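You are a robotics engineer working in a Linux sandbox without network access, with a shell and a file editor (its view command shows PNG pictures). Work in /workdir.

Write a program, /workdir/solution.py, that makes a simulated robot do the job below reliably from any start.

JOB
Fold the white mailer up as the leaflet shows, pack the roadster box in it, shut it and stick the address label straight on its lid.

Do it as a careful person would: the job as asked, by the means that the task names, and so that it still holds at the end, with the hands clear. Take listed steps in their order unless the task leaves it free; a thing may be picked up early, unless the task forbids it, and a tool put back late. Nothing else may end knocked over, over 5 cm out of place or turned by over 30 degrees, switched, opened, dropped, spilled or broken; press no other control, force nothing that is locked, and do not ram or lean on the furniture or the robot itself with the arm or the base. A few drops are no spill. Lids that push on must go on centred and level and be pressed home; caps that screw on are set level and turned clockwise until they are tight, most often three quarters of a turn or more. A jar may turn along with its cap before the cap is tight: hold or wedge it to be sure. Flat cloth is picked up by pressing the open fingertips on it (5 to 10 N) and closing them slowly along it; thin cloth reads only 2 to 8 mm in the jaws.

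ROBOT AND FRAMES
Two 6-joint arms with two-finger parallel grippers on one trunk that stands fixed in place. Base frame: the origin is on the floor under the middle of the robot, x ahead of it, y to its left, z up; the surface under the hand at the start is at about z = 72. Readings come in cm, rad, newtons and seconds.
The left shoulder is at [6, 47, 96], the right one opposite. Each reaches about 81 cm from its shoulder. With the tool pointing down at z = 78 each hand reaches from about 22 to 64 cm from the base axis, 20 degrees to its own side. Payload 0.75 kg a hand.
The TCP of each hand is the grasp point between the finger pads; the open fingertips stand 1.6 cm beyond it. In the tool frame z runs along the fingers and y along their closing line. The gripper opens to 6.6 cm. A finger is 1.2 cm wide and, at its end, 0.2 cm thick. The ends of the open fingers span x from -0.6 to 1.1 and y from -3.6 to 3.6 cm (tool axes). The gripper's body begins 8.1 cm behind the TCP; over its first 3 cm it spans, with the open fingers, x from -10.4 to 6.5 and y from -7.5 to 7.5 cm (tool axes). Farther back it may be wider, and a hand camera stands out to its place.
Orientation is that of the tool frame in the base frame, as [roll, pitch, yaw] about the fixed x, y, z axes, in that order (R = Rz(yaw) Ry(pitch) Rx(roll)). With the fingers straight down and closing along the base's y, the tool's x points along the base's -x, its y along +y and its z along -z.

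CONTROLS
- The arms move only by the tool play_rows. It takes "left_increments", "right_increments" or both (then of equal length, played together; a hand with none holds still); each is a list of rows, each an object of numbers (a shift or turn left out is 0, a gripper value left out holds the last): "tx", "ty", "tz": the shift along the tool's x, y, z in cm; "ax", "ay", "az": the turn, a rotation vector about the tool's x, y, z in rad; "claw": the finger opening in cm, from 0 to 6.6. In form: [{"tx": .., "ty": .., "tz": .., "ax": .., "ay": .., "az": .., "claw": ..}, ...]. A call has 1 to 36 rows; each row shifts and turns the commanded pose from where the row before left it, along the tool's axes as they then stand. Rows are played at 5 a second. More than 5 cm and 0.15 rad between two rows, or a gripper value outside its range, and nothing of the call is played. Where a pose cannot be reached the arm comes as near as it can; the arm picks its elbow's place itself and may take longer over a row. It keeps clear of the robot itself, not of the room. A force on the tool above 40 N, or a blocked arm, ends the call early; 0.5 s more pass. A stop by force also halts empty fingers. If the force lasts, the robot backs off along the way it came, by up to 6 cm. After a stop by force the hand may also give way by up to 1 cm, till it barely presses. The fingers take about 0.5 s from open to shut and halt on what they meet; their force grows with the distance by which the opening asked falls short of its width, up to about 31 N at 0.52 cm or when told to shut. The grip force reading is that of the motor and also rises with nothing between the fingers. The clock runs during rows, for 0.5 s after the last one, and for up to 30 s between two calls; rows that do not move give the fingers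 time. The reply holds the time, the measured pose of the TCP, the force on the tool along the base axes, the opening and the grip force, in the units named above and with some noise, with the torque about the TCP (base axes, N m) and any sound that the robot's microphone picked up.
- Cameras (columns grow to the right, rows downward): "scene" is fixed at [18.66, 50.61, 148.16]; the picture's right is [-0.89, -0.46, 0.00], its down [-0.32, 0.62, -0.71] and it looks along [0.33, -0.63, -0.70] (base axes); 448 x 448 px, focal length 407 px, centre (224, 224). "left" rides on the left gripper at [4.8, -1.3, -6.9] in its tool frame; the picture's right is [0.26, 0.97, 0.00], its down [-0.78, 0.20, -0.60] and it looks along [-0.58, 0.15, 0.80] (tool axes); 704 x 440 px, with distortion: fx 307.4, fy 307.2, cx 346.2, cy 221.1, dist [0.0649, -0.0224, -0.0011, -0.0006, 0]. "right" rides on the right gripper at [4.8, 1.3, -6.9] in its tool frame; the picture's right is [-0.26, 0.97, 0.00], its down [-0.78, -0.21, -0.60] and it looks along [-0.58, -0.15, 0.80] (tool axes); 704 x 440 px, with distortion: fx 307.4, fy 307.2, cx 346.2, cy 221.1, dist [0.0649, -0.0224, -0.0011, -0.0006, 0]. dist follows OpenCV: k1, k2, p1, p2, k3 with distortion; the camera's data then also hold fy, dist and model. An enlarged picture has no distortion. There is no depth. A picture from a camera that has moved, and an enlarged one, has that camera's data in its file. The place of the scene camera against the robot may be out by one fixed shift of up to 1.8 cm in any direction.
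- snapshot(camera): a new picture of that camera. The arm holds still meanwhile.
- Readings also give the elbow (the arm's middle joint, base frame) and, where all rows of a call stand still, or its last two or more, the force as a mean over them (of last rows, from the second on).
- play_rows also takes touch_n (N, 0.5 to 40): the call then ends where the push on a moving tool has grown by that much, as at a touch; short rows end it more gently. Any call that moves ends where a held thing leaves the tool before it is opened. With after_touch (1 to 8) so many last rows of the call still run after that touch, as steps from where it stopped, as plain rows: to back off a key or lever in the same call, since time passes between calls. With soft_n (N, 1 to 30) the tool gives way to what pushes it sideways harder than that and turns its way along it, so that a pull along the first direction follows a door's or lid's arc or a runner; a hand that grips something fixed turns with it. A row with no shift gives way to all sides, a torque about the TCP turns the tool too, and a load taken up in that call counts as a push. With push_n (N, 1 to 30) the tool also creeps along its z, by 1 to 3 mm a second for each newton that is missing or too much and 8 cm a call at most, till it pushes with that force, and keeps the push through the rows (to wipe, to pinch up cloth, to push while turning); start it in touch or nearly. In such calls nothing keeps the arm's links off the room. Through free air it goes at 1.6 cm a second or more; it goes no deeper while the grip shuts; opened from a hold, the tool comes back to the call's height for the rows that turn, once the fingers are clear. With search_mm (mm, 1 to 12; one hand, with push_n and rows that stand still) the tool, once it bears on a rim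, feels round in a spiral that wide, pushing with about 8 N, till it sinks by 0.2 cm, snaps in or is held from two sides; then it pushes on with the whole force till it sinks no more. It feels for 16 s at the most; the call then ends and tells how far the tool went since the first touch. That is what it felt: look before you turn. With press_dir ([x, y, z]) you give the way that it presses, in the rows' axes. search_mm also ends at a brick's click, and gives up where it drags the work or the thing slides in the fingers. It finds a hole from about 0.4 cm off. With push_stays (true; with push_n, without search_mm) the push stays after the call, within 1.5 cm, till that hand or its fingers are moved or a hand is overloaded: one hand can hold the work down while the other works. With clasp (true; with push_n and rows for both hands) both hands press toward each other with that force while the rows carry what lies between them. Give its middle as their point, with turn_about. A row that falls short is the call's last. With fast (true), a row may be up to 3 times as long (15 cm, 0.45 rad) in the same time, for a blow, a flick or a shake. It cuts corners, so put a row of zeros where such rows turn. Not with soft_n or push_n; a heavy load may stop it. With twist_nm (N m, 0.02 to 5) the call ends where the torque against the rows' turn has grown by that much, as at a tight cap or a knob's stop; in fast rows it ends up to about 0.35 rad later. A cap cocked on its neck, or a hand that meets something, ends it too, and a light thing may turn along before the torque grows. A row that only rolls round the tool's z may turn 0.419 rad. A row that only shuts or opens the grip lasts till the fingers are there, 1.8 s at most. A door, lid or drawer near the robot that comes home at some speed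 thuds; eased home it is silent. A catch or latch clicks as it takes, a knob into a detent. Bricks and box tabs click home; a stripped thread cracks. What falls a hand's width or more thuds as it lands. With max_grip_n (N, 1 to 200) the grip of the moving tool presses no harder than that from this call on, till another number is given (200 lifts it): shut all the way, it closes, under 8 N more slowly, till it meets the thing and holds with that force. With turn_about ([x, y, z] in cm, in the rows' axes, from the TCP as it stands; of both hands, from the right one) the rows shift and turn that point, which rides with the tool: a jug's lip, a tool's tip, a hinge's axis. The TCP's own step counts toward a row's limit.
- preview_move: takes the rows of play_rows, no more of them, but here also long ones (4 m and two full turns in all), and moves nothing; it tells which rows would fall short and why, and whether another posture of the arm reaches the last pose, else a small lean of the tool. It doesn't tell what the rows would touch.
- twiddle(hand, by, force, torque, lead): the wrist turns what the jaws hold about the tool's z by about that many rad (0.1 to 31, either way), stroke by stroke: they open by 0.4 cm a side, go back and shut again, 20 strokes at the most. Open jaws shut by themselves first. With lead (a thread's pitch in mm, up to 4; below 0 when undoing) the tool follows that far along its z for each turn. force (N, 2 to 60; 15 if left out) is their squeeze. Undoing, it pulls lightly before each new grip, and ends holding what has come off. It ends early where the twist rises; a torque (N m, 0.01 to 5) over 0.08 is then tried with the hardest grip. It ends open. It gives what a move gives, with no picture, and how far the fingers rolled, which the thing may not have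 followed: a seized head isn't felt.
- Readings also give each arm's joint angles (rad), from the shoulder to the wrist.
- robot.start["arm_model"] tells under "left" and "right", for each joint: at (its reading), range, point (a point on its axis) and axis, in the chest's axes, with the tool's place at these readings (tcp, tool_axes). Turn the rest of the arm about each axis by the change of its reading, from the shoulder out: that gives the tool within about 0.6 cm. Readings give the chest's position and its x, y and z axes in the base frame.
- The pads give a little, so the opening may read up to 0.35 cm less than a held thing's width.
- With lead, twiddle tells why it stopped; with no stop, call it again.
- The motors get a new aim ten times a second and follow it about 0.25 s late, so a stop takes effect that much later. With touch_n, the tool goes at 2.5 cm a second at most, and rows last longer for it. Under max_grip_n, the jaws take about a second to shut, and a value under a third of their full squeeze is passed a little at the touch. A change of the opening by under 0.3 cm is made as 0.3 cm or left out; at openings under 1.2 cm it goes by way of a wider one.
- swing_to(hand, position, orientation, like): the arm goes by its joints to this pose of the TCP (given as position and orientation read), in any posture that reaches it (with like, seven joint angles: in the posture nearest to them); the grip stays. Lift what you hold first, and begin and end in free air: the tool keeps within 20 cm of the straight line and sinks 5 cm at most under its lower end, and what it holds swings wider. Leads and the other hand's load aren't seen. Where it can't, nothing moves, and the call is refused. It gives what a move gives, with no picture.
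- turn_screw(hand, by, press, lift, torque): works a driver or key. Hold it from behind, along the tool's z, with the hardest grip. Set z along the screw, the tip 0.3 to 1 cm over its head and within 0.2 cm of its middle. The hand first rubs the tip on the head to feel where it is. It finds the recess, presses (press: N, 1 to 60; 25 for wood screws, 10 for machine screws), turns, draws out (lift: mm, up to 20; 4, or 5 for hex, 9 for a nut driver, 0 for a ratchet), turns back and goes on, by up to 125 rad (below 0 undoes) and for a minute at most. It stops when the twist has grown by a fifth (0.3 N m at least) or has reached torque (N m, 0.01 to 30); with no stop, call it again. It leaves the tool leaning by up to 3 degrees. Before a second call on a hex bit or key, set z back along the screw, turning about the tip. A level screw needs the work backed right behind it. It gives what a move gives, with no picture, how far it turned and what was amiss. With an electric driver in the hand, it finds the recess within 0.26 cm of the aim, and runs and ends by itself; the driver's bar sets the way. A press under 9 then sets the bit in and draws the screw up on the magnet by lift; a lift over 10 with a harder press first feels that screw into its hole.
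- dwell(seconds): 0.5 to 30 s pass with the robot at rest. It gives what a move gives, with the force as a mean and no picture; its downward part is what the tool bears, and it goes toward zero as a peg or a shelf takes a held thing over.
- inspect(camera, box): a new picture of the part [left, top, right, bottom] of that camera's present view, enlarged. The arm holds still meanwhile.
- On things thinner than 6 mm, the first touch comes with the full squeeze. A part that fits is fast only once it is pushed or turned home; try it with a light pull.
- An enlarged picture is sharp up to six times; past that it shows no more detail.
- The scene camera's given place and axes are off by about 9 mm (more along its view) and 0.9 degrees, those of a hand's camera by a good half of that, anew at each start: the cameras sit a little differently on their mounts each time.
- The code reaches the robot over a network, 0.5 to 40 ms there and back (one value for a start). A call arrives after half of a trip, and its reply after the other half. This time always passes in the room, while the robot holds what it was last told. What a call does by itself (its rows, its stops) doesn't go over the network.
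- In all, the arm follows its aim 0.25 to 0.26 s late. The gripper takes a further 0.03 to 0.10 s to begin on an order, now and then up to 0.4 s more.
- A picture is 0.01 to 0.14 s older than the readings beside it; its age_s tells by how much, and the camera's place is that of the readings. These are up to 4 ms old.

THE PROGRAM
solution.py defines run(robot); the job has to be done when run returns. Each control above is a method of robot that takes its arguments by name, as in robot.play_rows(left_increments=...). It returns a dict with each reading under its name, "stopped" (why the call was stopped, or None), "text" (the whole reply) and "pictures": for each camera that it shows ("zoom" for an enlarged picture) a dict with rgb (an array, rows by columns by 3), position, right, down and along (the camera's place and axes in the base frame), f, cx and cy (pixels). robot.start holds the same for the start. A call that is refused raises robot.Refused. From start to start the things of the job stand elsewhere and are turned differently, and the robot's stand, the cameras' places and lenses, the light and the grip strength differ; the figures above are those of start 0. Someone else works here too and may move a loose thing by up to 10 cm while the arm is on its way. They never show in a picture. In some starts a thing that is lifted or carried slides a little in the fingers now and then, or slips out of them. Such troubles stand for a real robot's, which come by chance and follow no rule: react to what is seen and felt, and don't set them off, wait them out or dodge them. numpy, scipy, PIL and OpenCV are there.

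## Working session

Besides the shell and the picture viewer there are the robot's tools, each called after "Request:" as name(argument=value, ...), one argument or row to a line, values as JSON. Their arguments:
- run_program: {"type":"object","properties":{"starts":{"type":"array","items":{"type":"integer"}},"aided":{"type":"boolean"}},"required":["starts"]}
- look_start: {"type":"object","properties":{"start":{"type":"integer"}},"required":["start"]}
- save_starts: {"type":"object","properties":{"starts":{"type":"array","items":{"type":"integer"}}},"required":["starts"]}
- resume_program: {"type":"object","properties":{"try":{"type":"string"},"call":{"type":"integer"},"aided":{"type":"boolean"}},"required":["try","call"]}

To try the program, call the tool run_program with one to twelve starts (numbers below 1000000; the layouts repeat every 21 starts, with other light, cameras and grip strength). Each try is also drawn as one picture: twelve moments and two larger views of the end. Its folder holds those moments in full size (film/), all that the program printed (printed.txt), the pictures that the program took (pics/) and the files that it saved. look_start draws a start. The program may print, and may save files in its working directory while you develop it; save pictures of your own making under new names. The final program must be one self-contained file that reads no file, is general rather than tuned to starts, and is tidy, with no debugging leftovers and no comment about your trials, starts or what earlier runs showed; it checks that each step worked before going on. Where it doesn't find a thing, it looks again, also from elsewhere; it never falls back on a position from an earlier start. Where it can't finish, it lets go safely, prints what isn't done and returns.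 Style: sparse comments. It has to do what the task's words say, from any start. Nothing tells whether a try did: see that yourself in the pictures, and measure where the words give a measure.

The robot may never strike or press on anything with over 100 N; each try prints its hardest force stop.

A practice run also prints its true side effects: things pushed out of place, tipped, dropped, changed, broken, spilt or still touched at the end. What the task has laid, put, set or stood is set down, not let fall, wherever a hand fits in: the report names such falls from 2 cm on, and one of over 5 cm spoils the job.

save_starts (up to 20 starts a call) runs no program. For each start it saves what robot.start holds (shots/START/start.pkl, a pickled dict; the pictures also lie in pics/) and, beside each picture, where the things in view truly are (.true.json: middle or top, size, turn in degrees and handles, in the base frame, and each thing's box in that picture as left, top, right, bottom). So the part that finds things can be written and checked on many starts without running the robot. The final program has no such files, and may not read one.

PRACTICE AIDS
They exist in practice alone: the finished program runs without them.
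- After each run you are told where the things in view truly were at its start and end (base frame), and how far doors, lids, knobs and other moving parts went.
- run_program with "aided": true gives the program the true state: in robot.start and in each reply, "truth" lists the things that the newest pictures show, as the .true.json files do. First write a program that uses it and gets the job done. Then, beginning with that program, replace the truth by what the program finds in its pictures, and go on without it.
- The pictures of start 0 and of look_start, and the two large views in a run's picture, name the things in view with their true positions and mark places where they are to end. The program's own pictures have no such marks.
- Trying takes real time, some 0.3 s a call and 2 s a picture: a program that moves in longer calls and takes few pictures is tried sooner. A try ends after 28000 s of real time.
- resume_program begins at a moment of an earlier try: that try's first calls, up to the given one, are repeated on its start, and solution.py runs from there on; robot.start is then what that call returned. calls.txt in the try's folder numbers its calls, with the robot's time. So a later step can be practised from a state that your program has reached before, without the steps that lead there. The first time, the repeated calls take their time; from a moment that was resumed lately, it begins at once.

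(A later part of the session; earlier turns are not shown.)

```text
truly, parts that move: white mailer right inner wall turns from 90 (shut) to 0 (open) degrees: 0 at the start, 0 to 101.6 on the way, 95.8 at the end; white mailer right wall top turns from 90 (shut) to 0 (open) degrees: 0 at the start, 0 to 99.3 on the way, 83.3 at the end; white mailer right outer wall turns from 90 (shut) to 0 (open) degrees: -0 at the start, -0 to 90.5 on the way, 89.4 at the end; white mailer right front ear turns from 90 (shut) to 0 (open) degrees: -0 at the start, -39.3 to 141.1 on the way, 89.4 at the end; white mailer left wall top turns from 90 (shut) to 0 (open) degrees: 0 at the start, 0 to 98.3 on the way, 83.1 at the end; white mailer left inner wall turns from 90 (shut) to 0 (open) degrees: 0 at the start, 0 to 102.9 on the way, 96 at the end; white mailer left outer wall turns from 90 (shut) to 0 (open) degrees: -0 at the start, -0.1 to 90.6 on the way, 89.4 at the end; white mailer left front ear turns from 90 (shut) to 0 (open) degrees: -0 at the start, -31.5 to 134.4 on the way, 89.4 at the end

start 33: the program ran to its end; ended at 1141 s after 804 calls; force stops 0; side effects: none; picture: runs/154_start33/film.png
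truly, at the start (base frame, cm): white mailer middle [32.0, -13.7, 72.1], turned -61.0 degrees; roadster box middle [47.3, 10.9, 73.7], turned -115.0 degrees; address label middle [43.4, -47.8, 79.5], turned -92.0 degrees; white mailer left back ear middle [33.2, -0.7, 72.1], turned to 0.0 degrees (shut 90.0, open 0.0); white mailer left lid wing middle [40.6, 2.0, 72.1], turned to 0.0 degrees (shut 90.0, open 0.0); white mailer left outer wall middle [26.4, -3.9, 72.1], turned to -0.0 degrees (shut 90.0, open 0.0); white mailer left wall top middle [25.1, -1.6, 72.1], turned to 0.0 degrees (shut 90.0, open 0.0); white mailer left inner wall middle [23.8, 0.8, 72.1], turned to 0.0 degrees (shut 90.0, open 0.0); white mailer back wall middle [38.6, -10.0, 72.1], turned to -0.0 degrees (shut 90.0, open 0.0); white mailer lid middle [45.2, -6.3, 72.1], turned to -0.0 degrees (shut 90.0, open 0.0); white mailer tuck flap middle [51.4, -2.8, 72.1], turned to 0.0 degrees (shut 90.0, open 0.0); white mailer left front ear middle [20.1, -8.1, 72.1], turned to -0.0 degrees (shut 90.0, open 0.0); white mailer right inner wall middle [40.1, -28.3, 72.1], turned to 0.0 degrees (shut 90.0, open 0.0); white mailer right wall top middle [38.8, -25.9, 72.1], turned to 0.0 degrees (shut 90.0, open 0.0); white mailer right lid wing middle [49.9, -14.4, 72.1], turned to 0.0 degrees (shut 90.0, open 0.0); white mailer front wall middle [25.3, -17.5, 72.1], turned to 0.0 degrees (shut 90.0, open 0.0)
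truly, at the end (base frame, cm): white mailer middle [39.6, -0.4, 72.1], turned -90.0 degrees; white mailer inside top [40.0, -0.4, 72.3], turned -90.0 degrees; address label middle [40.2, -2.9, 76.9], turned -90.0 degrees; label feeder middle [47.7, -47.9, 75.7], turned -92.0 degrees; white mailer right wall top middle [39.6, -9.0, 77.0], turned to 82.0 degrees (shut 90.0, open 0.0); white mailer left wall top middle [39.6, 8.1, 77.0], turned to 86.2 degrees (shut 90.0, open 0.0); white mailer right outer wall middle [39.6, -9.3, 74.6], turned to 89.5 degrees (shut 90.0, open 0.0); white mailer left outer wall middle [39.6, 8.4, 74.6], turned to 89.4 degrees (shut 90.0, open 0.0); white mailer right inner wall middle [39.6, -8.6, 74.7], turned to 97.0 degrees (shut 90.0, open 0.0); white mailer right lid wing middle [39.6, -8.2, 75.0], turned to 88.7 degrees (shut 90.0, open 0.0); white mailer left inner wall middle [39.6, 7.7, 74.6], turned to 92.9 degrees (shut 90.0, open 0.0); white mailer left lid wing middle [39.6, 7.3, 75.0], turned to 88.9 degrees (shut 90.0, open 0.0); white mailer front wall middle [34.3, -0.4, 74.5], turned to 89.4 degrees (shut 90.0, open 0.0); white mailer tuck flap middle [34.6, -0.4, 74.4], turned to 88.0 degrees (shut 90.0, open 0.0); white mailer lid middle [39.7, -0.4, 76.7], turned to 91.4 degrees (shut 90.0, open 0.0)
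truly, parts that move: white mailer left back ear turns from 90 (shut) to 0 (open) degrees: 0 at the start, -6.1 to 136 on the way, 89.4 at the end; white mailer left lid wing turns from 90 (shut) to 0 (open) degrees: 0 at the start, -0.4 to 165 on the way, 88.9 at the end; white mailer left outer wall turns from 90 (shut) to 0 (open) degrees: -0 at the start, -0.1 to 90.6 on the way, 89.4 at the end; white mailer left wall top turns from 90 (shut) to 0 (open) degrees: 0 at the start, 0 to 98.5 on the way, 86.2 at the end; white mailer left inner wall turns from 90 (shut) to 0 (open) degrees: 0 at the start, 0 to 108.1 on the way, 92.9 at the end; white mailer back wall turns from 90 (shut) to 0 (open) degrees: -0 at the start, -0 to 135.8 on the way, 91.2 at the end; white mailer lid turns from 90 (shut) to 0 (open) degrees: -0 at the start, -22.4 to 91.5 on the way, 91.4 at the end; white mailer tuck flap turns from 90 (shut) to 0 (open) degrees: 0 at the start, 0 to 125.5 on the way, 88 at the end

start 34: the program ran to its end; ended at 1134 s after 797 calls; force stops 0; side effects: none; picture: runs/154_start34/film.png
truly, at the start (base frame, cm): white mailer middle [31.1, -15.9, 72.1], turned -109.0 degrees; roadster box middle [44.9, 9.9, 73.7], turned -139.0 degrees; white mailer inside top [31.4, -16.0, 72.3], turned -109.0 degrees; address label middle [44.1, -47.3, 79.5], turned -79.0 degrees; white mailer left front ear middle [27.5, -3.2, 72.1], turned to -0.0 degrees (shut 90.0, open 0.0); white mailer left wall top middle [35.6, -2.6, 72.1], turned to 0.0 degrees (shut 90.0, open 0.0); white mailer left outer wall middle [34.7, -5.2, 72.1], turned to -0.0 degrees (shut 90.0, open 0.0); white mailer left inner wall middle [36.5, -0.1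, 72.1], turned to 0.0 degrees (shut 90.0, open 0.0); label feeder middle [48.4, -46.5, 75.7], turned -79.0 degrees; white mailer front wall middle [23.9, -13.4, 72.1], turned to 0.0 degrees (shut 90.0, open 0.0); white mailer left back ear middle [41.7, -8.1, 72.1], turned to 0.0 degrees (shut 90.0, open 0.0); white mailer right lid wing middle [42.4, -29.7, 72.1], turned to 0.0 degrees (shut 90.0, open 0.0); white mailer back wall middle [38.3, -18.4, 72.1], turned to -0.0 degrees (shut 90.0, open 0.0); white mailer right back ear middle [34.7, -28.5, 72.1], turned to 0.0 degrees (shut 90.0, open 0.0); white mailer left lid wing middle [48.6, -11.9, 72.1], turned to 0.0 degrees (shut 90.0, open 0.0); white mailer right inner wall middle [25.6, -31.6, 72.1], turned to 0.0 degrees (shut 90.0, open 0.0)
truly, at the end (base frame, cm): white mailer middle [39.7, -1.2, 72.1], turned -93.0 degrees; white mailer inside top [40.1, -1.2, 72.3], turned -93.0 degrees; address label middle [40.1, -3.3, 76.9], turned -93.0 degrees; label feeder middle [48.4, -46.5, 75.7], turned -79.0 degrees; white mailer right wall top middle [39.3, -9.7, 77.0], turned to 80.3 degrees (shut 90.0, open 0.0); white mailer left wall top middle [40.2, 7.3, 77.0], turned to 81.8 degrees (shut 90.0, open 0.0); white mailer right outer wall middle [39.3, -10.0, 74.6], turned to 89.5 degrees (shut 90.0, open 0.0); white mailer left front ear middle [37.2, 7.5, 74.4], turned to 89.4 degrees (shut 90.0, open 0.0); white mailer right inner wall middle [39.3, -9.3, 74.7], turned to 98.7 degrees (shut 90.0, open 0.0); white mailer right lid wing middle [39.4, -8.9, 75.0], turned to 90.4 degrees (shut 90.0, open 0.0); white mailer left outer wall middle [40.2, 7.7, 74.6], turned to 89.5 degrees (shut 90.0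, open 0.0); white mailer left inner wall middle [40.2, 7.0, 74.7], turned to 97.2 degrees (shut 90.0, open 0.0); white mailer left lid wing middle [40.1, 6.5, 75.0], turned to 89.6 degrees (shut 90.0, open 0.0); white mailer front wall middle [34.5, -0.9, 74.5], turned to 89.3 degrees (shut 90.0, open 0.0); white mailer tuck flap middle [34.8, -0.9, 74.4], turned to 88.1 degrees (shut 90.0, open 0.0); white mailer lid middle [39.8, -1.2, 76.7], turned to 91.4 degrees (shut 90.0, open 0.0)
truly, parts that move: white mailer left front ear turns from 90 (shut) to 0 (open) degrees: -0 at the start, -33.8 to 132.7 on the way, 89.4 at the end; white mailer left wall top turns from 90 (shut) to 0 (open) degrees: 0 at the start, 0 to 98.4 on the way, 81.8 at the end; white mailer left outer wall turns from 90 (shut) to 0 (open) degrees: -0 at the start, -0.1 to 90.5 on the way, 89.5 at the end; white mailer left inner wall turns from 90 (shut) to 0 (open) degrees: 0 at the start, 0 to 110.3 on the way, 97.2 at the end; white mailer front wall turns from 90 (shut) to 0 (open) degrees: 0 at the start, 0 to 149.6 on the way, 89.3 at the end; white mailer left back ear turns from 90 (shut) to 0 (open) degrees: 0 at the start, -5 to 141 on the way, 89.5 at the end; white mailer right lid wing turns from 90 (shut) to 0 (open) degrees: 0 at the start, -6.8 to 164.5 on the way, 90.4 at the end; white mailer back wall turns from 90 (shut) to 0 (open) degrees: -0 at the start, -0 to 130.9 on the way, 91.2 at the end

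start 35: the program ran to its end; ended at 1218 s after 855 calls; force stops 0; side effects: none; picture: runs/154_start35/film.png
truly, at the start (base frame, cm): white mailer middle [37.0, -9.2, 72.1], turned -65.0 degrees; roadster box middle [54.9, 23.5, 73.7], turned 81.0 degrees; white mailer inside top [37.4, -9.1, 72.3], turned -65.0 degrees; address label middle [58.7, -35.1, 79.5], turned -58.0 degrees; red price sign middle [29.0, -75.0, 73.7], turned -90.0 degrees; green size sign middle [37.0, -75.0, 73.7], turned -90.0 degrees; blue t-shirt middle [56.3, -62.1, 75.2], its own corners (two of the hem, then the upper outer ends) [[48.4, -62.5, 72.1], [55.6, -61.7, 72.1], [61.2, -71.9, 72.1], [50.8, -54.4, 72.1]], the middle of its top edge [64.7, -64.3, 72.5], 21% lying open
truly, at the end (base frame, cm): white mailer inside top [40.2, -1.0, 72.3], turned -91.0 degrees; address label middle [40.1, -3.1, 76.9], turned -91.0 degrees; white mailer right wall top middle [39.7, -9.5, 77.0], turned to 79.9 degrees (shut 90.0, open 0.0); white mailer left wall top middle [39.9, 7.6, 77.0], turned to 82.6 degrees (shut 90.0, open 0.0); white mailer right outer wall middle [39.7, -9.8, 74.6], turned to 89.5 degrees (shut 90.0, open 0.0); white mailer right inner wall middle [39.7, -9.1, 74.7], turned to 99.2 degrees (shut 90.0, open 0.0); white mailer right lid wing middle [39.7, -8.6, 75.0], turned to 90.6 degrees (shut 90.0, open 0.0); white mailer left outer wall middle [39.9, 7.9, 74.6], turned to 89.4 degrees (shut 90.0, open 0.0); white mailer left inner wall middle [39.9, 7.2, 74.7], turned to 96.4 degrees (shut 90.0, open 0.0); white mailer left lid wing middle [39.9, 6.8, 75.0], turned to 89.2 degrees (shut 90.0, open 0.0); label feeder middle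 [62.4, -32.8, 75.7], turned -58.0 degrees; red price sign middle [29.0, -75.0, 73.7], turned -90.0 degrees; blue t-shirt middle [56.3, -62.1, 75.2], its own corners (two of the hem, then the upper outer ends) [[48.4, -62.5, 72.1], [55.6, -61.7, 72.1], [61.2, -71.9, 72.1], [50.8, -54.4, 72.1]], the middle of its top edge [64.7, -64.3, 72.5], 21% lying open; green size sign middle [37.0, -75.0, 73.7], turned -90.0 degrees; white mailer front wall middle [34.5, -0.9, 74.5], turned to 89.4 degrees (shut 90.0, open 0.0); white mailer tuck flap middle [34.8, -0.9, 74.4], turned to 88.0 degrees (shut 90.0, open 0.0)
truly, parts that move: white mailer left inner wall turns from 90 (shut) to 0 (open) degrees: 0 at the start, 0 to 111.5 on the way, 96.4 at the end; white mailer left wall top turns from 90 (shut) to 0 (open) degrees: 0 at the start, 0 to 98.9 on the way, 82.6 at the end; white mailer left back ear turns from 90 (shut) to 0 (open) degrees: 0 at the start, -4.6 to 142.1 on the way, 89.5 at the end; white mailer left outer wall turns from 90 (shut) to 0 (open) degrees: -0 at the start, -0.1 to 90.5 on the way, 89.4 at the end; white mailer right front ear turns from 90 (shut) to 0 (open) degrees: -0 at the start, -38.8 to 139.7 on the way, 89.4 at the end; white mailer right inner wall turns from 90 (shut) to 0 (open) degrees: 0 at the start, 0 to 103.4 on the way, 99.2 at the end; white mailer right wall top turns from 90 (shut) to 0 (open) degrees: 0 at the start, 0 to 98.8 on the way, 79.9 at the end; white mailer right outer wall turns from 90 (shut) to 0 (open) degrees: -0 at the start, -0.1 to 90.5 on the way, 89.5 at the end
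Trying again: the fingers missed the card

start 36: the program ran to its end; ended at 1086 s after 733 calls; force stops 0; side effects: none; picture: runs/154_start36/film.png
truly, at the start (base frame, cm): white mailer middle [41.5, -11.1, 72.1], turned -124.0 degrees; roadster box middle [55.5, 18.3, 73.7], turned 58.0 degrees; white mailer inside top [41.9, -11.3, 72.3], turned -124.0 degrees; address label middle [55.8, -44.5, 79.5], turned -83.0 degrees; white mailer left front ear middle [41.3, 2.0, 72.1], turned to -0.0 degrees (shut 90.0, open 0.0); white mailer front wall middle [35.2, -6.8, 72.1], turned to 0.0 degrees (shut 90.0, open 0.0); white mailer left outer wall middle [47.8, -1.8, 72.1], turned to -0.0 degrees (shut 90.0, open 0.0); white mailer left wall top middle [49.3, 0.5, 72.1], turned to 0.0 degrees (shut 90.0, open 0.0); white mailer left inner wall middle [50.8, 2.7, 72.1], turned to 0.0 degrees (shut 90.0, open 0.0); red price sign middle [34.0, -85.0, 73.7], turned -90.0 degrees; white mailer left back ear middle [53.8, -6.4, 72.1], turned to 0.0 degrees (shut 90.0, open 0.0); green size sign middle [42.0, -85.0, 73.7], turned -90.0 degrees; white mailer back wall middle [47.9, -15.4, 72.1], turned to -0.0 degrees (shut 90.0, open 0.0); white mailer right outer wall middle [35.2, -20.4, 72.1], turned to -0.0 degrees (shut 90.0, open 0.0); white mailer right wall top middle [33.7, -22.7, 72.1], turned to 0.0 degrees (shut 90.0, open 0.0); white mailer right back ear middle [41.8, -24.2, 72.1], turned to 0.0 degrees (shut 90.0, open 0.0)
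truly, at the end (base frame, cm): white mailer inside top [40.0, -0.6, 72.3], turned -90.0 degrees; address label middle [40.0, -2.6, 76.9], turned -90.0 degrees; white mailer right wall top middle [39.6, -9.1, 77.0], turned to 83.6 degrees (shut 90.0, open 0.0); white mailer left wall top middle [39.5, 7.9, 77.0], turned to 84.0 degrees (shut 90.0, open 0.0); white mailer right outer wall middle [39.6, -9.4, 74.6], turned to 89.4 degrees (shut 90.0, open 0.0); white mailer left outer wall middle [39.5, 8.3, 74.6], turned to 89.4 degrees (shut 90.0, open 0.0); white mailer right inner wall middle [39.6, -8.7, 74.7], turned to 95.5 degrees (shut 90.0, open 0.0); white mailer right lid wing middle [39.6, -8.3, 75.0], turned to 90.1 degrees (shut 90.0, open 0.0); white mailer left inner wall middle [39.5, 7.6, 74.7], turned to 95.1 degrees (shut 90.0, open 0.0); white mailer left lid wing middle [39.5, 7.1, 75.0], turned to 90.5 degrees (shut 90.0, open 0.0); label feeder middle [60.1, -43.9, 75.7], turned -83.0 degrees; white mailer front wall middle [34.3, -0.6, 74.5], turned to 89.3 degrees (shut 90.0, open 0.0); white mailer tuck flap middle [34.6, -0.6, 74.4], turned to 88.0 degrees (shut 90.0, open 0.0); white mailer lid middle [39.6, -0.6, 76.7], turned to 91.4 degrees (shut 90.0, open 0.0)
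truly, parts that move: white mailer left front ear turns from 90 (shut) to 0 (open) degrees: -0 at the start, -30.9 to 132.9 on the way, 89.4 at the end; white mailer front wall turns from 90 (shut) to 0 (open) degrees: 0 at the start, 0 to 149.2 on the way, 89.3 at the end; white mailer left outer wall turns from 90 (shut) to 0 (open) degrees: -0 at the start, -0 to 90.6 on the way, 89.4 at the end; white mailer left wall top turns from 90 (shut) to 0 (open) degrees: 0 at the start, 0 to 98.9 on the way, 84 at the end; white mailer left inner wall turns from 90 (shut) to 0 (open) degrees: 0 at the start, 0 to 107.6 on the way, 95.1 at the end; white mailer left back ear turns from 90 (shut) to 0 (open) degrees: 0 at the start, -6.7 to 141.2 on the way, 89.5 at the end; white mailer back wall turns from 90 (shut) to 0 (open) degrees: -0 at the start, -0 to 135 on the way, 91.2 at the end; white mailer right outer wall turns from 90 (shut) to 0 (open) degrees: -0 at the start, -0.1 to 90.5 on the way, 89.4 at the end

start 37: the program ran to its end; ended at 874 s after 604 calls; force stops 0; side effects: none; picture: runs/154_start37/film.png
truly, at the start (base frame, cm): white mailer middle [31.0, -11.9, 72.1], turned -121.0 degrees; roadster box middle [48.2, 21.9, 73.7], turned -100.0 degrees; white mailer inside top [31.3, -12.1, 72.3], turned -121.0 degrees; address label middle [54.7, -40.7, 79.5], turned -107.0 degrees; white mailer left wall top middle [38.1, 0.1, 72.1], turned to 0.0 degrees (shut 90.0, open 0.0); white mailer left inner wall middle [39.5, 2.4, 72.1], turned to 0.0 degrees (shut 90.0, open 0.0); white mailer left outer wall middle [36.7, -2.2, 72.1], turned to -0.0 degrees (shut 90.0, open 0.0); white mailer left front ear middle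 [30.0, 1.2, 72.1], turned to -0.0 degrees (shut 90.0, open 0.0); white mailer left back ear middle [42.9, -6.5, 72.1], turned to 0.0 degrees (shut 90.0, open 0.0); white mailer right lid wing middle [39.3, -27.8, 72.1], turned to 0.0 degrees (shut 90.0, open 0.0); white mailer right back ear middle [31.9, -25.0, 72.1], turned to 0.0 degrees (shut 90.0, open 0.0); white mailer front wall middle [24.4, -8.0, 72.1], turned to 0.0 degrees (shut 90.0, open 0.0); white mailer lid middle [44.0, -19.6, 72.1], turned to -0.0 degrees (shut 90.0, open 0.0); white mailer back wall middle [37.5, -15.8, 72.1], turned to -0.0 degrees (shut 90.0, open 0.0); white mailer right outer wall middle [25.2, -21.6, 72.1], turned to -0.0 degrees (shut 90.0, open 0.0); white mailer right wall top middle [23.8, -23.9, 72.1], turned to 0.0 degrees (shut 90.0, open 0.0)
truly, at the end (base frame, cm): white mailer middle [39.8, -16.4, 72.1], turned -88.0 degrees; roadster box middle [38.0, -2.3, 73.7], turned -84.0 degrees; white mailer inside top [40.2, -16.4, 72.3], turned -88.0 degrees; address label middle [54.7, -40.7, 79.5], turned -107.0 degrees; white mailer right wall top middle [40.1, -24.9, 77.0], turned to 81.4 degrees (shut 90.0, open 0.0); white mailer right front ear middle [37.1, -25.0, 74.4], turned to 89.4 degrees (shut 90.0, open 0.0); white mailer right lid wing middle [46.8, -25.6, 82.0], turned to 1.2 degrees (shut 90.0, open 0.0); white mailer right outer wall middle [40.1, -25.3, 74.6], turned to 89.5 degrees (shut 90.0, open 0.0); white mailer right inner wall middle [40.1, -24.5, 74.7], turned to 97.7 degrees (shut 90.0, open 0.0); white mailer right back ear middle [43.1, -24.8, 74.4], turned to 89.4 degrees (shut 90.0, open 0.0); white mailer front wall middle [34.5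, -16.6, 74.5], turned to 89.3 degrees (shut 90.0, open 0.0); white mailer tuck flap middle [48.4, -16.1, 88.7], turned to -0.0 degrees (shut 90.0, open 0.0); white mailer lid middle [46.5, -16.2, 81.9], turned to -15.1 degrees (shut 90.0, open 0.0); white mailer back wall middle [45.1, -16.2, 74.6], turned to 89.4 degrees (shut 90.0, open 0.0); white mailer left wall top middle [39.5, -7.9, 77.0], turned to 86.0 degrees (shut 90.0, open 0.0); label feeder middle [58.8, -42.0, 75.7], turned -107.0 degrees
truly, parts that move: white mailer left wall top turns from 90 (shut) to 0 (open) degrees: 0 at the start, 0 to 98.7 on the way, 86 at the end; white mailer left inner wall turns from 90 (shut) to 0 (open) degrees: 0 at the start, 0 to 102 on the way, 93.1 at the end; white mailer left outer wall turns from 90 (shut) to 0 (open) degrees: -0 at the start, -0 to 90.5 on the way, 89.4 at the end; white mailer left front ear turns from 90 (shut) to 0 (open) degrees: -0 at the start, -19.9 to 136.2 on the way, 89.4 at the end; white mailer left back ear turns from 90 (shut) to 0 (open) degrees: 0 at the start, -0.5 to 140 on the way, 89.4 at the end; white mailer right lid wing turns from 90 (shut) to 0 (open) degrees: 0 at the start, 0 to 4.2 on the way, 1.2 at the end; white mailer right back ear turns from 90 (shut) to 0 (open) degrees: 0 at the start, -1.4 to 138.1 on the way, 89.4 at the end; white mailer front wall turns from 90 (shut) to 0 (open) degrees: 0 at the start, 0 to 145.9 on the way, 89.3 at the end
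Trying again: the left hand did not get there
Trying again: the left hand did not get there
Trying again: the left hand cannot reach [39. -8. 74.]
Trying again: the left hand cannot reach [39. -8. 74.]
Trying again: the left hand cannot reach [39. -8. 75.]

start 31: the program ran to its end; ended at 1240 s after 896 calls; force stops 1, the hardest at 40 N; side effects: none; picture: runs/154_start31/film.png
truly, at the start (base frame, cm): white mailer middle [42.3, -16.0, 72.1], turned -102.0 degrees; roadster box middle [48.9, 16.5, 73.7], turned -46.0 degrees; white mailer inside top [42.7, -16.1, 72.3], turned -102.0 degrees; address label middle [53.9, -44.5, 79.5], turned -69.0 degrees; white mailer right outer wall middle [40.0, -27.0, 72.1], turned to -0.0 degrees (shut 90.0, open 0.0); white mailer right wall top middle [39.5, -29.7, 72.1], turned to 0.0 degrees (shut 90.0, open 0.0); white mailer right inner wall middle [39.0, -32.3, 72.1], turned to 0.0 degrees (shut 90.0, open 0.0); white mailer right front ear middle [32.8, -25.0, 72.1], turned to -0.0 degrees (shut 90.0, open 0.0); white mailer right back ear middle [47.5, -28.0, 72.1], turned to 0.0 degrees (shut 90.0, open 0.0); white mailer front wall middle [34.8, -14.5, 72.1], turned to 0.0 degrees (shut 90.0, open 0.0); white mailer back wall middle [49.8, -17.5, 72.1], turned to -0.0 degrees (shut 90.0, open 0.0); white mailer right lid wing middle [55.4, -28.3, 72.1], turned to 0.0 degrees (shut 90.0, open 0.0); white mailer left front ear middle [37.1, -3.9, 72.1], turned to -0.0 degrees (shut 90.0, open 0.0); white mailer lid middle [57.1, -19.0, 72.1], turned to -0.0 degrees (shut 90.0, open 0.0); label feeder middle [57.9, -43.0, 75.7], turned -69.0 degrees; white mailer left wall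 top middle [45.1, -2.3, 72.1], turned to 0.0 degrees (shut 90.0, open 0.0)
truly, at the end (base frame, cm): white mailer middle [39.0, 0.6, 72.1], turned -87.0 degrees; white mailer inside top [39.4, 0.6, 72.3], turned -87.0 degrees; address label middle [39.6, -1.6, 76.9], turned -86.0 degrees; white mailer left wall top middle [38.5, 9.1, 77.0], turned to 82.0 degrees (shut 90.0, open 0.0); white mailer right wall top middle [39.4, -7.9, 77.0], turned to 80.4 degrees (shut 90.0, open 0.0); white mailer left front ear middle [35.4, 8.9, 74.4], turned to 89.4 degrees (shut 90.0, open 0.0); white mailer left outer wall middle [38.4, 9.4, 74.6], turned to 89.5 degrees (shut 90.0, open 0.0); label feeder middle [57.9, -43.0, 75.7], turned -69.0 degrees; white mailer right outer wall middle [39.5, -8.2, 74.6], turned to 89.5 degrees (shut 90.0, open 0.0); white mailer left inner wall middle [38.5, 8.7, 74.7], turned to 97.0 degrees (shut 90.0, open 0.0); white mailer left lid wing middle [38.5, 8.3, 75.0], turned to 90.0 degrees (shut 90.0, open 0.0); white mailer right inner wall middle [39.4, -7.5, 74.7], turned to 98.6 degrees (shut 90.0, open 0.0); white mailer right lid wing middle [39.4, -7.1, 75.0], turned to 91.4 degrees (shut 90.0, open 0.0); white mailer front wall middle [33.7, 0.3, 74.5], turned to 89.4 degrees (shut 90.0, open 0.0); white mailer tuck flap middle [34.0, 0.3, 74.4], turned to 88.0 degrees (shut 90.0, open 0.0); white mailer lid middle [39.0, 0.6, 76.7], turned to 91.4 degrees (shut 90.0, open 0.0)
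truly, parts that move: white mailer right outer wall turns from 90 (shut) to 0 (open) degrees: -0 at the start, -0.1 to 90.5 on the way, 89.5 at the end; white mailer right wall top turns from 90 (shut) to 0 (open) degrees: 0 at the start, 0 to 98.8 on the way, 80.4 at the end; white mailer right inner wall turns from 90 (shut) to 0 (open) degrees: 0 at the start, 0 to 110.4 on the way, 98.6 at the end; white mailer right front ear turns from 90 (shut) to 0 (open) degrees: -0 at the start, -39.4 to 135.7 on the way, 89.4 at the end; white mailer right back ear turns from 90 (shut) to 0 (open) degrees: 0 at the start, -1.4 to 143.2 on the way, 89.5 at the end; white mailer front wall turns from 90 (shut) to 0 (open) degrees: 0 at the start, 0 to 149.2 on the way, 89.4 at the end; white mailer back wall turns from 90 (shut) to 0 (open) degrees: -0 at the start, -0 to 135.3 on the way, 91.2 at the end; white mailer right lid wing turns from 90 (shut) to 0 (open) degrees: 0 at the start, 0 to 165.4 on the way, 91.4 at the end
Trying again: the roadster box is not held
Trying again: stopped in row 7 (right hand): the force on the tool passed its limit at 40 N (the readings are from after the stop); the commanded pose is now the measured one

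start 27: the program ran to its end; ended at 1182 s after 829 calls; force stops 0; side effects: none; picture: runs/154_start27/film.png
truly, at the start (base frame, cm): white mailer middle [32.4, -4.1, 72.1], turned -51.0 degrees; roadster box middle [53.0, 19.2, 73.7], turned 128.0 degrees; white mailer inside top [32.7, -3.8, 72.3], turned -51.0 degrees; address label middle [40.6, -40.8, 79.5], turned -95.0 degrees; white mailer lid middle [44.1, 5.6, 72.1], turned to -0.0 degrees (shut 90.0, open 0.0); white mailer left lid wing middle [38.2, 12.9, 72.1], turned to 0.0 degrees (shut 90.0, open 0.0); white mailer back wall middle [38.3, 0.8, 72.1], turned to -0.0 degrees (shut 90.0, open 0.0); white mailer tuck flap middle [49.6, 10.1, 72.1], turned to 0.0 degrees (shut 90.0, open 0.0); white mailer left back ear middle [31.4, 9.0, 72.1], turned to 0.0 degrees (shut 90.0, open 0.0); white mailer right lid wing middle [50.2, -1.6, 72.1], turned to 0.0 degrees (shut 90.0, open 0.0); white mailer left outer wall middle [25.3, 4.6, 72.1], turned to -0.0 degrees (shut 90.0, open 0.0); white mailer right back ear middle [45.0, -7.6, 72.1], turned to 0.0 degrees (shut 90.0, open 0.0); white mailer left wall top middle [23.5, 6.7, 72.1], turned to 0.0 degrees (shut 90.0, open 0.0); white mailer left inner wall middle [21.8, 8.8, 72.1], turned to 0.0 degrees (shut 90.0, open 0.0); white mailer right front ear middle [33.4, -17.1, 72.1], turned to -0.0 degrees (shut 90.0, open 0.0); white mailer right inner wall middle [43.0, -16.9, 72.1], turned to 0.0 degrees (shut 90.0, open 0.0)
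truly, at the end (base frame, cm): white mailer middle [48.0, 11.7, 77.4], turned -119.0 degrees; address label middle [40.6, -40.8, 79.5], turned -95.0 degrees; white mailer tuck flap middle [33.2, 19.9, 81.3], turned to -0.2 degrees (shut 90.0, open 0.0); white mailer left lid wing middle [43.9, 24.7, 81.5], turned to 19.9 degrees (shut 90.0, open 0.0); label feeder middle [44.9, -41.2, 75.7], turned -95.0 degrees; white mailer lid middle [39.4, 16.5, 82.1], turned to 6.3 degrees (shut 90.0, open 0.0); white mailer left wall top middle [48.0, 21.5, 77.4], turned to 85.8 degrees (shut 90.0, open 0.0); white mailer right lid wing middle [34.7, 8.4, 82.1], turned to -0.4 degrees (shut 90.0, open 0.0); white mailer back wall middle [45.9, 12.9, 82.6], turned to 90.3 degrees (shut 90.0, open 0.0); white mailer left outer wall middle [50.2, 20.6, 77.4], turned to 89.4 degrees (shut 90.0, open 0.0); white mailer front wall middle [46.0, 12.9, 72.1], turned to 89.8 degrees (shut 90.0, open 0.0); white mailer right outer wall middle [41.6, 5.2, 77.4], turned to 89.5 degrees (shut 90.0, open 0.0)
truly, parts that move: white mailer lid turns from 90 (shut) to 0 (open) degrees: -0 at the start, -21.3 to 29.9 on the way, 6.3 at the end; white mailer left lid wing turns from 90 (shut) to 0 (open) degrees: 0 at the start, 0 to 43.5 on the way, 19.9 at the end; white mailer back wall turns from 90 (shut) to 0 (open) degrees: -0 at the start, -0 to 135.1 on the way, 90.3 at the end; white mailer tuck flap turns from 90 (shut) to 0 (open) degrees: 0 at the start, -14.5 to 13.1 on the way, -0.2 at the end; white mailer left back ear turns from 90 (shut) to 0 (open) degrees: 0 at the start, -6.3 to 141.4 on the way, 89.4 at the end; white mailer right lid wing turns from 90 (shut) to 0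 (open) degrees: 0 at the start, -0.4 to 4.2 on the way, -0.4 at the end; white mailer left outer wall turns from 90 (shut) to 0 (open) degrees: -0 at the start, -0 to 90.6 on the way, 89.4 at the end; white mailer right back ear turns from 90 (shut) to 0 (open) degrees: 0 at the start, -1.1 to 140.7 on the way, 89.4 at the end
Trying again: the mailer is not seen as it should be

start 38: the program ran to its end; ended at 1095 s after 747 calls; force stops 0; side effects: none; picture: runs/154_start38/film.png
truly, at the start (base frame, cm): white mailer middle [36.6, -10.0, 72.1], turned -119.0 degrees; roadster box middle [51.1, 19.2, 73.7], turned -19.0 degrees; white mailer inside top [37.0, -10.2, 72.3], turned -119.0 degrees; address label middle [46.9, -38.4, 79.5], turned -56.0 degrees; white mailer right back ear middle [37.9, -23.0, 72.1], turned to 0.0 degrees (shut 90.0, open 0.0); white mailer left front ear middle [35.4, 3.1, 72.1], turned to -0.0 degrees (shut 90.0, open 0.0); white mailer right outer wall middle [31.1, -19.8, 72.1], turned to -0.0 degrees (shut 90.0, open 0.0); white mailer right wall top middle [29.8, -22.2, 72.1], turned to 0.0 degrees (shut 90.0, open 0.0); white mailer right inner wall middle [28.4, -24.5, 72.1], turned to 0.0 degrees (shut 90.0, open 0.0); white mailer left wall top middle [43.5, 2.2, 72.1], turned to 0.0 degrees (shut 90.0, open 0.0); white mailer left outer wall middle [42.2, -0.2, 72.1], turned to -0.0 degrees (shut 90.0, open 0.0); white mailer left inner wall middle [44.8, 4.5, 72.1], turned to 0.0 degrees (shut 90.0, open 0.0); white mailer right lid wing middle [45.3, -25.7, 72.1], turned to 0.0 degrees (shut 90.0, open 0.0); white mailer back wall middle [43.3, -13.8, 72.1], turned to -0.0 degrees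 (shut 90.0, open 0.0); white mailer right front ear middle [24.8, -15.6, 72.1], turned to -0.0 degrees (shut 90.0, open 0.0); label feeder middle [50.4, -36.0, 75.7], turned -56.0 degrees
truly, at the end (base frame, cm): white mailer middle [40.7, -0.3, 72.1], turned -89.0 degrees; white mailer inside top [41.1, -0.3, 72.3], turned -89.0 degrees; address label middle [41.1, -2.5, 76.9], turned -90.0 degrees; label feeder middle [50.5, -36.0, 75.7], turned -56.0 degrees; white mailer right wall top middle [40.8, -8.8, 77.0], turned to 80.1 degrees (shut 90.0, open 0.0); white mailer left wall top middle [40.6, 8.3, 77.0], turned to 81.4 degrees (shut 90.0, open 0.0); white mailer right outer wall middle [40.8, -9.1, 74.6], turned to 89.5 degrees (shut 90.0, open 0.0); white mailer left outer wall middle [40.6, 8.6, 74.6], turned to 89.5 degrees (shut 90.0, open 0.0); white mailer right inner wall middle [40.8, -8.4, 74.7], turned to 98.9 degrees (shut 90.0, open 0.0); white mailer right lid wing middle [40.8, -8.0, 75.0], turned to 89.0 degrees (shut 90.0, open 0.0); white mailer left inner wall middle [40.6, 7.9, 74.7], turned to 97.7 degrees (shut 90.0, open 0.0); white mailer left lid wing middle [40.6, 7.2, 75.0], turned to 97.1 degrees (shut 90.0, open 0.0); white mailer front wall middle [35.4, -0.3, 74.5], turned to 89.4 degrees (shut 90.0, open 0.0); white mailer tuck flap middle [35.7, -0.3, 74.4], turned to 88.0 degrees (shut 90.0, open 0.0); white mailer lid middle [40.8, -0.3, 76.7], turned to 91.4 degrees (shut 90.0, open 0.0)
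truly, parts that move: white mailer right back ear turns from 90 (shut) to 0 (open) degrees: 0 at the start, -1.3 to 138.1 on the way, 89.5 at the end; white mailer left front ear turns from 90 (shut) to 0 (open) degrees: -0 at the start, -29.9 to 134 on the way, 89.4 at the end; white mailer right outer wall turns from 90 (shut) to 0 (open) degrees: -0 at the start, -0.1 to 90.5 on the way, 89.5 at the end; white mailer right wall top turns from 90 (shut) to 0 (open) degrees: 0 at the start, 0 to 99 on the way, 80.1 at the end; white mailer right inner wall turns from 90 (shut) to 0 (open) degrees: 0 at the start, 0 to 110.9 on the way, 98.9 at the end; white mailer left wall top turns from 90 (shut) to 0 (open) degrees: 0 at the start, 0 to 98.7 on the way, 81.4 at the end; white mailer left outer wall turns from 90 (shut) to 0 (open) degrees: -0 at the start, -0 to 90.5 on the way, 89.5 at the end; white mailer left inner wall turns from 90 (shut) to 0 (open) degrees: 0 at the start, 0 to 111 on the way, 97.7 at the end

start 25: the program ran to its end; ended at 1164 s after 811 calls; force stops 0; side effects: none; picture: runs/154_start25/film.png
truly, at the start (base frame, cm): white mailer middle [37.1, -18.5, 72.1], turned -36.0 degrees; roadster box middle [49.3, 21.7, 73.7], turned 88.0 degrees; white mailer inside top [37.3, -18.1, 72.3], turned -36.0 degrees; address label middle [41.1, -39.3, 79.5], turned -119.0 degrees; label feeder middle [44.9, -41.4, 75.7], turned -119.0 degrees; white mailer left back ear middle [32.8, -6.1, 72.1], turned to 0.0 degrees (shut 90.0, open 0.0); white mailer left lid wing middle [38.5, -0.6, 72.1], turned to 0.0 degrees (shut 90.0, open 0.0); white mailer left inner wall middle [23.6, -8.7, 72.1], turned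 to 0.0 degrees (shut 90.0, open 0.0); white mailer right front ear middle [41.4, -30.9, 72.1], turned to -0.0 degrees (shut 90.0, open 0.0); white mailer left wall top middle [25.8, -10.2, 72.1], turned to 0.0 degrees (shut 90.0, open 0.0); white mailer left outer wall middle [28.0, -11.8, 72.1], turned to -0.0 degrees (shut 90.0, open 0.0); white mailer front wall middle [32.6, -24.6, 72.1], turned to 0.0 degrees (shut 90.0, open 0.0); white mailer right outer wall middle [46.2, -25.1, 72.1], turned to -0.0 degrees (shut 90.0, open 0.0); white mailer right wall top middle [48.4, -26.7, 72.1], turned to 0.0 degrees (shut 90.0, open 0.0); white mailer lid middle [46.0, -6.2, 72.1], turned to -0.0 degrees (shut 90.0, open 0.0); white mailer back wall middle [41.6, -12.3, 72.1], turned to -0.0 degrees (shut 90.0, open 0.0)
truly, at the end (base frame, cm): white mailer middle [40.4, -1.7, 72.1], turned -92.0 degrees; white mailer inside top [40.8, -1.7, 72.3], turned -92.0 degrees; address label middle [40.5, -3.5, 76.9], turned -92.0 degrees; label feeder middle [44.9, -41.4, 75.7], turned -119.0 degrees; white mailer right wall top middle [40.0, -10.2, 77.0], turned to 80.5 degrees (shut 90.0, open 0.0); white mailer right front ear middle [37.0, -10.1, 74.4], turned to 89.4 degrees (shut 90.0, open 0.0); white mailer right outer wall middle [40.0, -10.6, 74.6], turned to 89.5 degrees (shut 90.0, open 0.0); white mailer left wall top middle [40.7, 6.8, 77.0], turned to 82.1 degrees (shut 90.0, open 0.0); white mailer right inner wall middle [40.1, -9.8, 74.7], turned to 98.5 degrees (shut 90.0, open 0.0); white mailer right lid wing middle [40.1, -9.4, 75.0], turned to 89.2 degrees (shut 90.0, open 0.0); white mailer left outer wall middle [40.7, 7.1, 74.6], turned to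 89.5 degrees (shut 90.0, open 0.0); white mailer left inner wall middle [40.7, 6.4, 74.7], turned to 96.9 degrees (shut 90.0, open 0.0); white mailer left lid wing middle [40.7, 6.0, 75.0], turned to 90.0 degrees (shut 90.0, open 0.0); white mailer front wall middle [35.1, -1.5, 74.5], turned to 89.4 degrees (shut 90.0, open 0.0); white mailer tuck flap middle [35.4, -1.5, 74.4], turned to 88.0 degrees (shut 90.0, open 0.0); white mailer lid middle [40.5, -1.7, 76.7], turned to 91.4 degrees (shut 90.0, open 0.0)
truly, parts that move: white mailer left back ear turns from 90 (shut) to 0 (open) degrees: 0 at the start, -4.5 to 137.6 on the way, 89.5 at the end; white mailer left lid wing turns from 90 (shut) to 0 (open) degrees: 0 at the start, 0 to 164.1 on the way, 90 at the end; white mailer left inner wall turns from 90 (shut) to 0 (open) degrees: 0 at the start, 0 to 108.2 on the way, 96.9 at the end; white mailer right front ear turns from 90 (shut) to 0 (open) degrees: -0 at the start, -37.8 to 137.5 on the way, 89.4 at the end; white mailer left wall top turns from 90 (shut) to 0 (open) degrees: 0 at the start, 0 to 98.9 on the way, 82.1 at the end; white mailer left outer wall turns from 90 (shut) to 0 (open) degrees: -0 at the start, -0.1 to 90.5 on the way, 89.5 at the end; white mailer front wall turns from 90 (shut) to 0 (open) degrees: 0 at the start, 0 to 148.8 on the way, 89.4 at the end; white mailer right outer wall turns from 90 (shut) to 0 (open) degrees: -0 at the start, -0.1 to 90.5 on the way, 89.5 at the end
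```

```bash
cd /workdir/src; cp -r /workdir/src /workdir/dev/src_154; cat sm.sh; wc -l *.py; tail -70 ../runs/154_start24/log.txt | cut -c1-220
```

```text
#!/bin/bash
# sm.sh run : one line per start
for d in /workdir/runs/$1*_start*; do echo "$(basename $d): $(grep '^== ' $d/log.txt | tail -1) $(grep '^  label u' $d/log.txt | tail -1) $(grep STOPPED $d/log.txt | sed 's/ < g:[0-9]*//g; s/ < <lambda>:[0-9]*//; s/move:[0-9]* < //g' | cut -c1-230)"; grep TROUBLE $d/log.txt | sed 's/ < attempt//; s/; the commanded.*//; s/^/    /' | cut -c1-170 | head -${2:-4}; done
   148 a_kin.py
   159 b_rig.py
   104 build.py
    52 c_card.py
   277 d_see.py
    63 dry.py
    40 dry1.py
   504 e_job.py
     6 ed.py
    39 off.py
    15 t1.py
    13 t_box.py
    20 t_lab.py
    19 t_post.py
     3 t_scan.py
    11 vb.py
    18 vb1.py
    10 vb2.py
    10 x1.py
    11 x2.py
     1 x3.py
    17 x4.py
     7 x5.py
    11 x6.py
    12 x7.py
   147 z_dev.py
  1717 total
  [465] take_box: x=36.6 y=0.1 yaw=-89 LI=93
  fit 476 r2.4 0.42 x=36.6+0.01 y=0.1-0.04 yaw=-89-0.7 LT=86+11 RT=80-4 | lid=-23 flap=2
  box 479 true 36.0 0.2 z2.0 -89 +0.1 +0.0 -2
== left_wing @479 sim 722 real 1191 cpu 69
  fit 483 r2.4 0.47 x=36.6+0.01 y=0.1+0.03 yaw=-89-0.8 LT=86+10 RT=80-3 | lid=-22 flap=2 LW=0
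  [493] pinch right: lid=-24 flap=12
  fit 502 r2.4 0.41 x=36.0+0.10 y=-0.4+0.10 yaw=-89-1.4 LT=86+12 RT=80-3 | lid=3 flap=2
  [504] hold_flap right 30: x=35.6 y=-0.8 B=91 lid=7 flap=3
  [519] fold_wing left: y=-0.6 yaw=-86 lid=13 flap=-3 LW=16
  fit 533 r2.4 0.39 x=35.6-0.09 y=-0.8+0.06 yaw=-88-0.5 LT=86+11 | lid=4 flap=-0 LW=13
  [543] pinch right: yaw=-88 lid=2 flap=4
  fit 552 r2.4 0.38 x=35.5+0.01 y=-1.1-0.02 yaw=-87-0.3 LT=86+12 | lid=6 flap=1
  [554] hold_flap right 30: y=-1.7 yaw=-86 lid=11 flap=1
  [569] fold_wing left: x=35.8 y=-2.1 B=90 lid=12 LW=91
  fit 583 r2.4 0.41 x=35.8-0.07 y=-2.2-0.14 yaw=-86-0.8 LT=86+11 RT=80-3 | lid=3 flap=1 LW=91
== right_wing @583 sim 846 real 1398 cpu 85
  fit 587 r2.4 0.41 x=35.8-0.06 y=-2.2-0.15 yaw=-86-0.8 LT=86+11 RT=80-3 | lid=2 flap=2 RW=4
  [594] pinch left: y=-2.6 lid=3 flap=3 LI=94
  [598] hold_side left: x=36.4 y=-0.2 yaw=-89
  fit 609 r2.4 0.39 x=36.5+0.08 y=-0.7-0.06 yaw=-89-1.2 F=90-3 LT=86+11 | lid=2 flap=2 RW=4
  [616] pinch left: y=-0.7 flap=-1 LI=93
  fit 626 r2.4 0.34 x=36.5-0.13 y=-0.6-0.05 yaw=-90-0.4 LT=86+11 | lid=1 flap=-0
  [628] hold_flap left 6: y=-0.2 yaw=-90 lid=10 flap=1
  [643] fold_wing right: y=-0.0 RW=91
     647 bend_flap l [4. 5.1 14.1] e[-0. -0.4 -0.8] w0.2 x=37.9 y=0.2 yaw=-88 lid=46 flap=76 
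     648 bend_flap l [4.2 4.1 15.5] e[0.2 -0.4 -0.7] w0.2 x=37.4 lid=35 flap=42 
  fit 657 r2.4 0.41 x=35.3+0.07 y=2.8+0.01 yaw=-85+0.2 lid=19-3 flap=28+4 LT=86+11 | lid=16 flap=32 RW=90
  [664] pinch left: x=35.7 y=2.8 yaw=-84 lid=33 flap=-29
  fit 674 r2.4 0.02 x=36.9+0.48 y=3.3+0.08 yaw=-84-1.4 B=90+3 lid=42-30 flap=-20+19 LT=86+11 | lid=12 flap=-0
  fit 674 r12 0.02 x=36.9+0.49 y=3.3+0.12 yaw=-84-1.9 F=90-4 lid=42-30 flap=-20+19 LT=86+11 | lid=13 flap=-1
  fit 682 r2.4 0.06 x=37.1+0.59 y=3.4+0.23 yaw=-84-1.5 F=90-6 B=90+3 lid=44-31 flap=-19+12 LT=86+11 | lid=13 flap=-7
  fit 682 r12 0.06 x=37.1+0.60 y=3.4+0.20 yaw=-84-1.3 F=90-6 lid=44-31 flap=-19+15 LT=86+11 | lid=13 flap=-4
TROUBLE 682 look < hold_flap < right_wing Trouble('the mailer is not seen as it should be')
     l tip [ 4.25  4.57 16.24] err [ 0.25 -0.06 -0.82] w 0.19
     r tip [ 9.94 -3.89 26.84] err [-0.12 -0.04 -0.01] w 6.59
  [683] trouble: x=37.1 y=3.4 lid=44 flap=-20
  fit 703 r2.4 0.39 x=36.6+0.15 y=3.6-0.09 yaw=-84-1.2 lid=23-4 LT=86+11 | lid=19 flap=-5 RW=93
  [710] pinch left: x=36.2 y=3.6 lid=24 flap=-21
  fit 719 r2.4 0.03 x=36.9+0.58 y=4.0-0.08 yaw=-85-0.9 lid=39-33 flap=-13+16 LT=86+11 | lid=6 flap=4
  fit 719 r12 -0.01 x=36.9+0.58 y=4.0+0.68 yaw=-85-0.8 lid=39-33 flap=-13+17 LT=86+11 RO=90+3 | lid=6 flap=4
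  fit 727 r2.4 0.06 x=37.0+0.86 y=4.0+0.05 yaw=-85-0.8 F=90-7 lid=40-32 flap=-12+7 LT=86+11 | lid=8 flap=-5
  fit 727 r12 0.06 x=37.0+0.89 y=4.0+0.01 yaw=-85-0.6 F=90-7 lid=40-32 flap=-12+6 LT=86+11 | lid=9 flap=-6
TROUBLE 727 look < hold_flap < right_wing Trouble('the mailer is not seen as it should be')
     l tip [ 4.22  4.45 16.08] err [ 0.22 -0.03 -0.98] w 0.19
     r tip [ 9.99 -3.93 26.91] err [-0.07 -0.09  0.06] w 6.59
  [728] trouble: x=37.0 y=4.0 yaw=-85 lid=41 flap=-12
  fit 750 r2.4 0.33 x=36.3+0.12 y=4.2-0.00 yaw=-85-0.8 lid=25-3 LT=86+11 | lid=22 flap=-5 RW=90
  [757] pinch left: x=35.8 y=4.2 lid=27 flap=-25
  fit 766 r2.4 -0.00 x=36.6+0.65 y=4.5+0.69 yaw=-85-1.7 F=90-3 lid=40-33 flap=-13+18 LT=86+11 RO=90+4 | lid=6 flap=5
  fit 766 r12 -0.00 x=36.6+0.63 y=4.5+0.77 yaw=-85-1.4 F=90-3 lid=40-34 flap=-13+17 LT=86+11 RO=90+3 | lid=6 flap=5
  fit 774 r2.4 0.07 x=36.6+0.69 y=4.6+0.17 yaw=-85-1.4 F=90-4 lid=41-33 flap=-13+6 LT=86+11 | lid=8 flap=-6
  fit 774 r12 0.06 x=36.6+0.68 y=4.6+0.17 yaw=-85-1.2 F=90-4 lid=41-37 flap=-13+17 LT=86+11 | lid=4 flap=4
TROUBLE 774 look < hold_flap < right_wing Trouble('the mailer is not seen as it should be')
     l tip [ 4.27  4.38 15.95] err [ 0.27 -0.04 -1.11] w 0.19
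     r tip [ 9.92 -3.86 26.76] err [-0.15 -0.03 -0.1 ] w 6.59
  [775] trouble: x=36.6 y=4.6 lid=41 flap=-13
  fit 797 r2.4 0.33 x=35.8+0.23 y=4.9-0.08 yaw=-85-1.3 lid=27-3 LT=86+11 RW=91-78 | lid=24 flap=-3 RW=13
  [804] pinch left: x=35.4 y=4.8 yaw=-86 lid=29 flap=-26
  fit 813 r2.4 -0.02 x=36.2+0.62 y=5.3+1.45 yaw=-86-2.0 lid=40-35 flap=-14+19 LT=86+11 RW=91-78 | lid=6 flap=6
  fit 813 r12 -0.00 x=36.2+0.64 y=5.3+0.78 yaw=-86-1.0 lid=40-35 flap=-14+21 LT=86+11 RW=91-78 RO=90+3 | lid=6 flap=7
  fit 821 r2.4 0.04 x=36.2+0.67 y=5.3+0.28 yaw=-86-1.0 F=90-3 lid=41-34 flap=-13+5 LT=86+11 RW=91-78 | lid=7 flap=-9
  fit 821 r12 0.02 x=36.2+0.65 y=5.3+0.78 yaw=-86-0.9 F=90-3 lid=41-34 flap=-13+6 LT=86+11 RW=91-78 RO=90+3 | lid=7 flap=-8
TROUBLE 821 look < hold_flap < right_wing Trouble('the mailer is not seen as it should be')
     l tip [ 4.3   4.26 15.95] err [ 0.3  -0.15 -1.11] w 0.19
     r tip [ 9.98 -3.82 26.88] err [-0.09  0.    0.02] w 6.59
  [822] trouble: x=36.2 y=5.3 lid=42 flap=-13
STOPPED  SystemError('gave up')
     l tip [33.74 -7.89 23.06] err [-0.03 -0.03  0.06] w 3.99
     r tip [ 42.08 -12.79  22.83] err [-0.   -0.04 -0.17] w 6.59
  [837] stop: x=35.5 y=5.6 lid=27 flap=-6
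```

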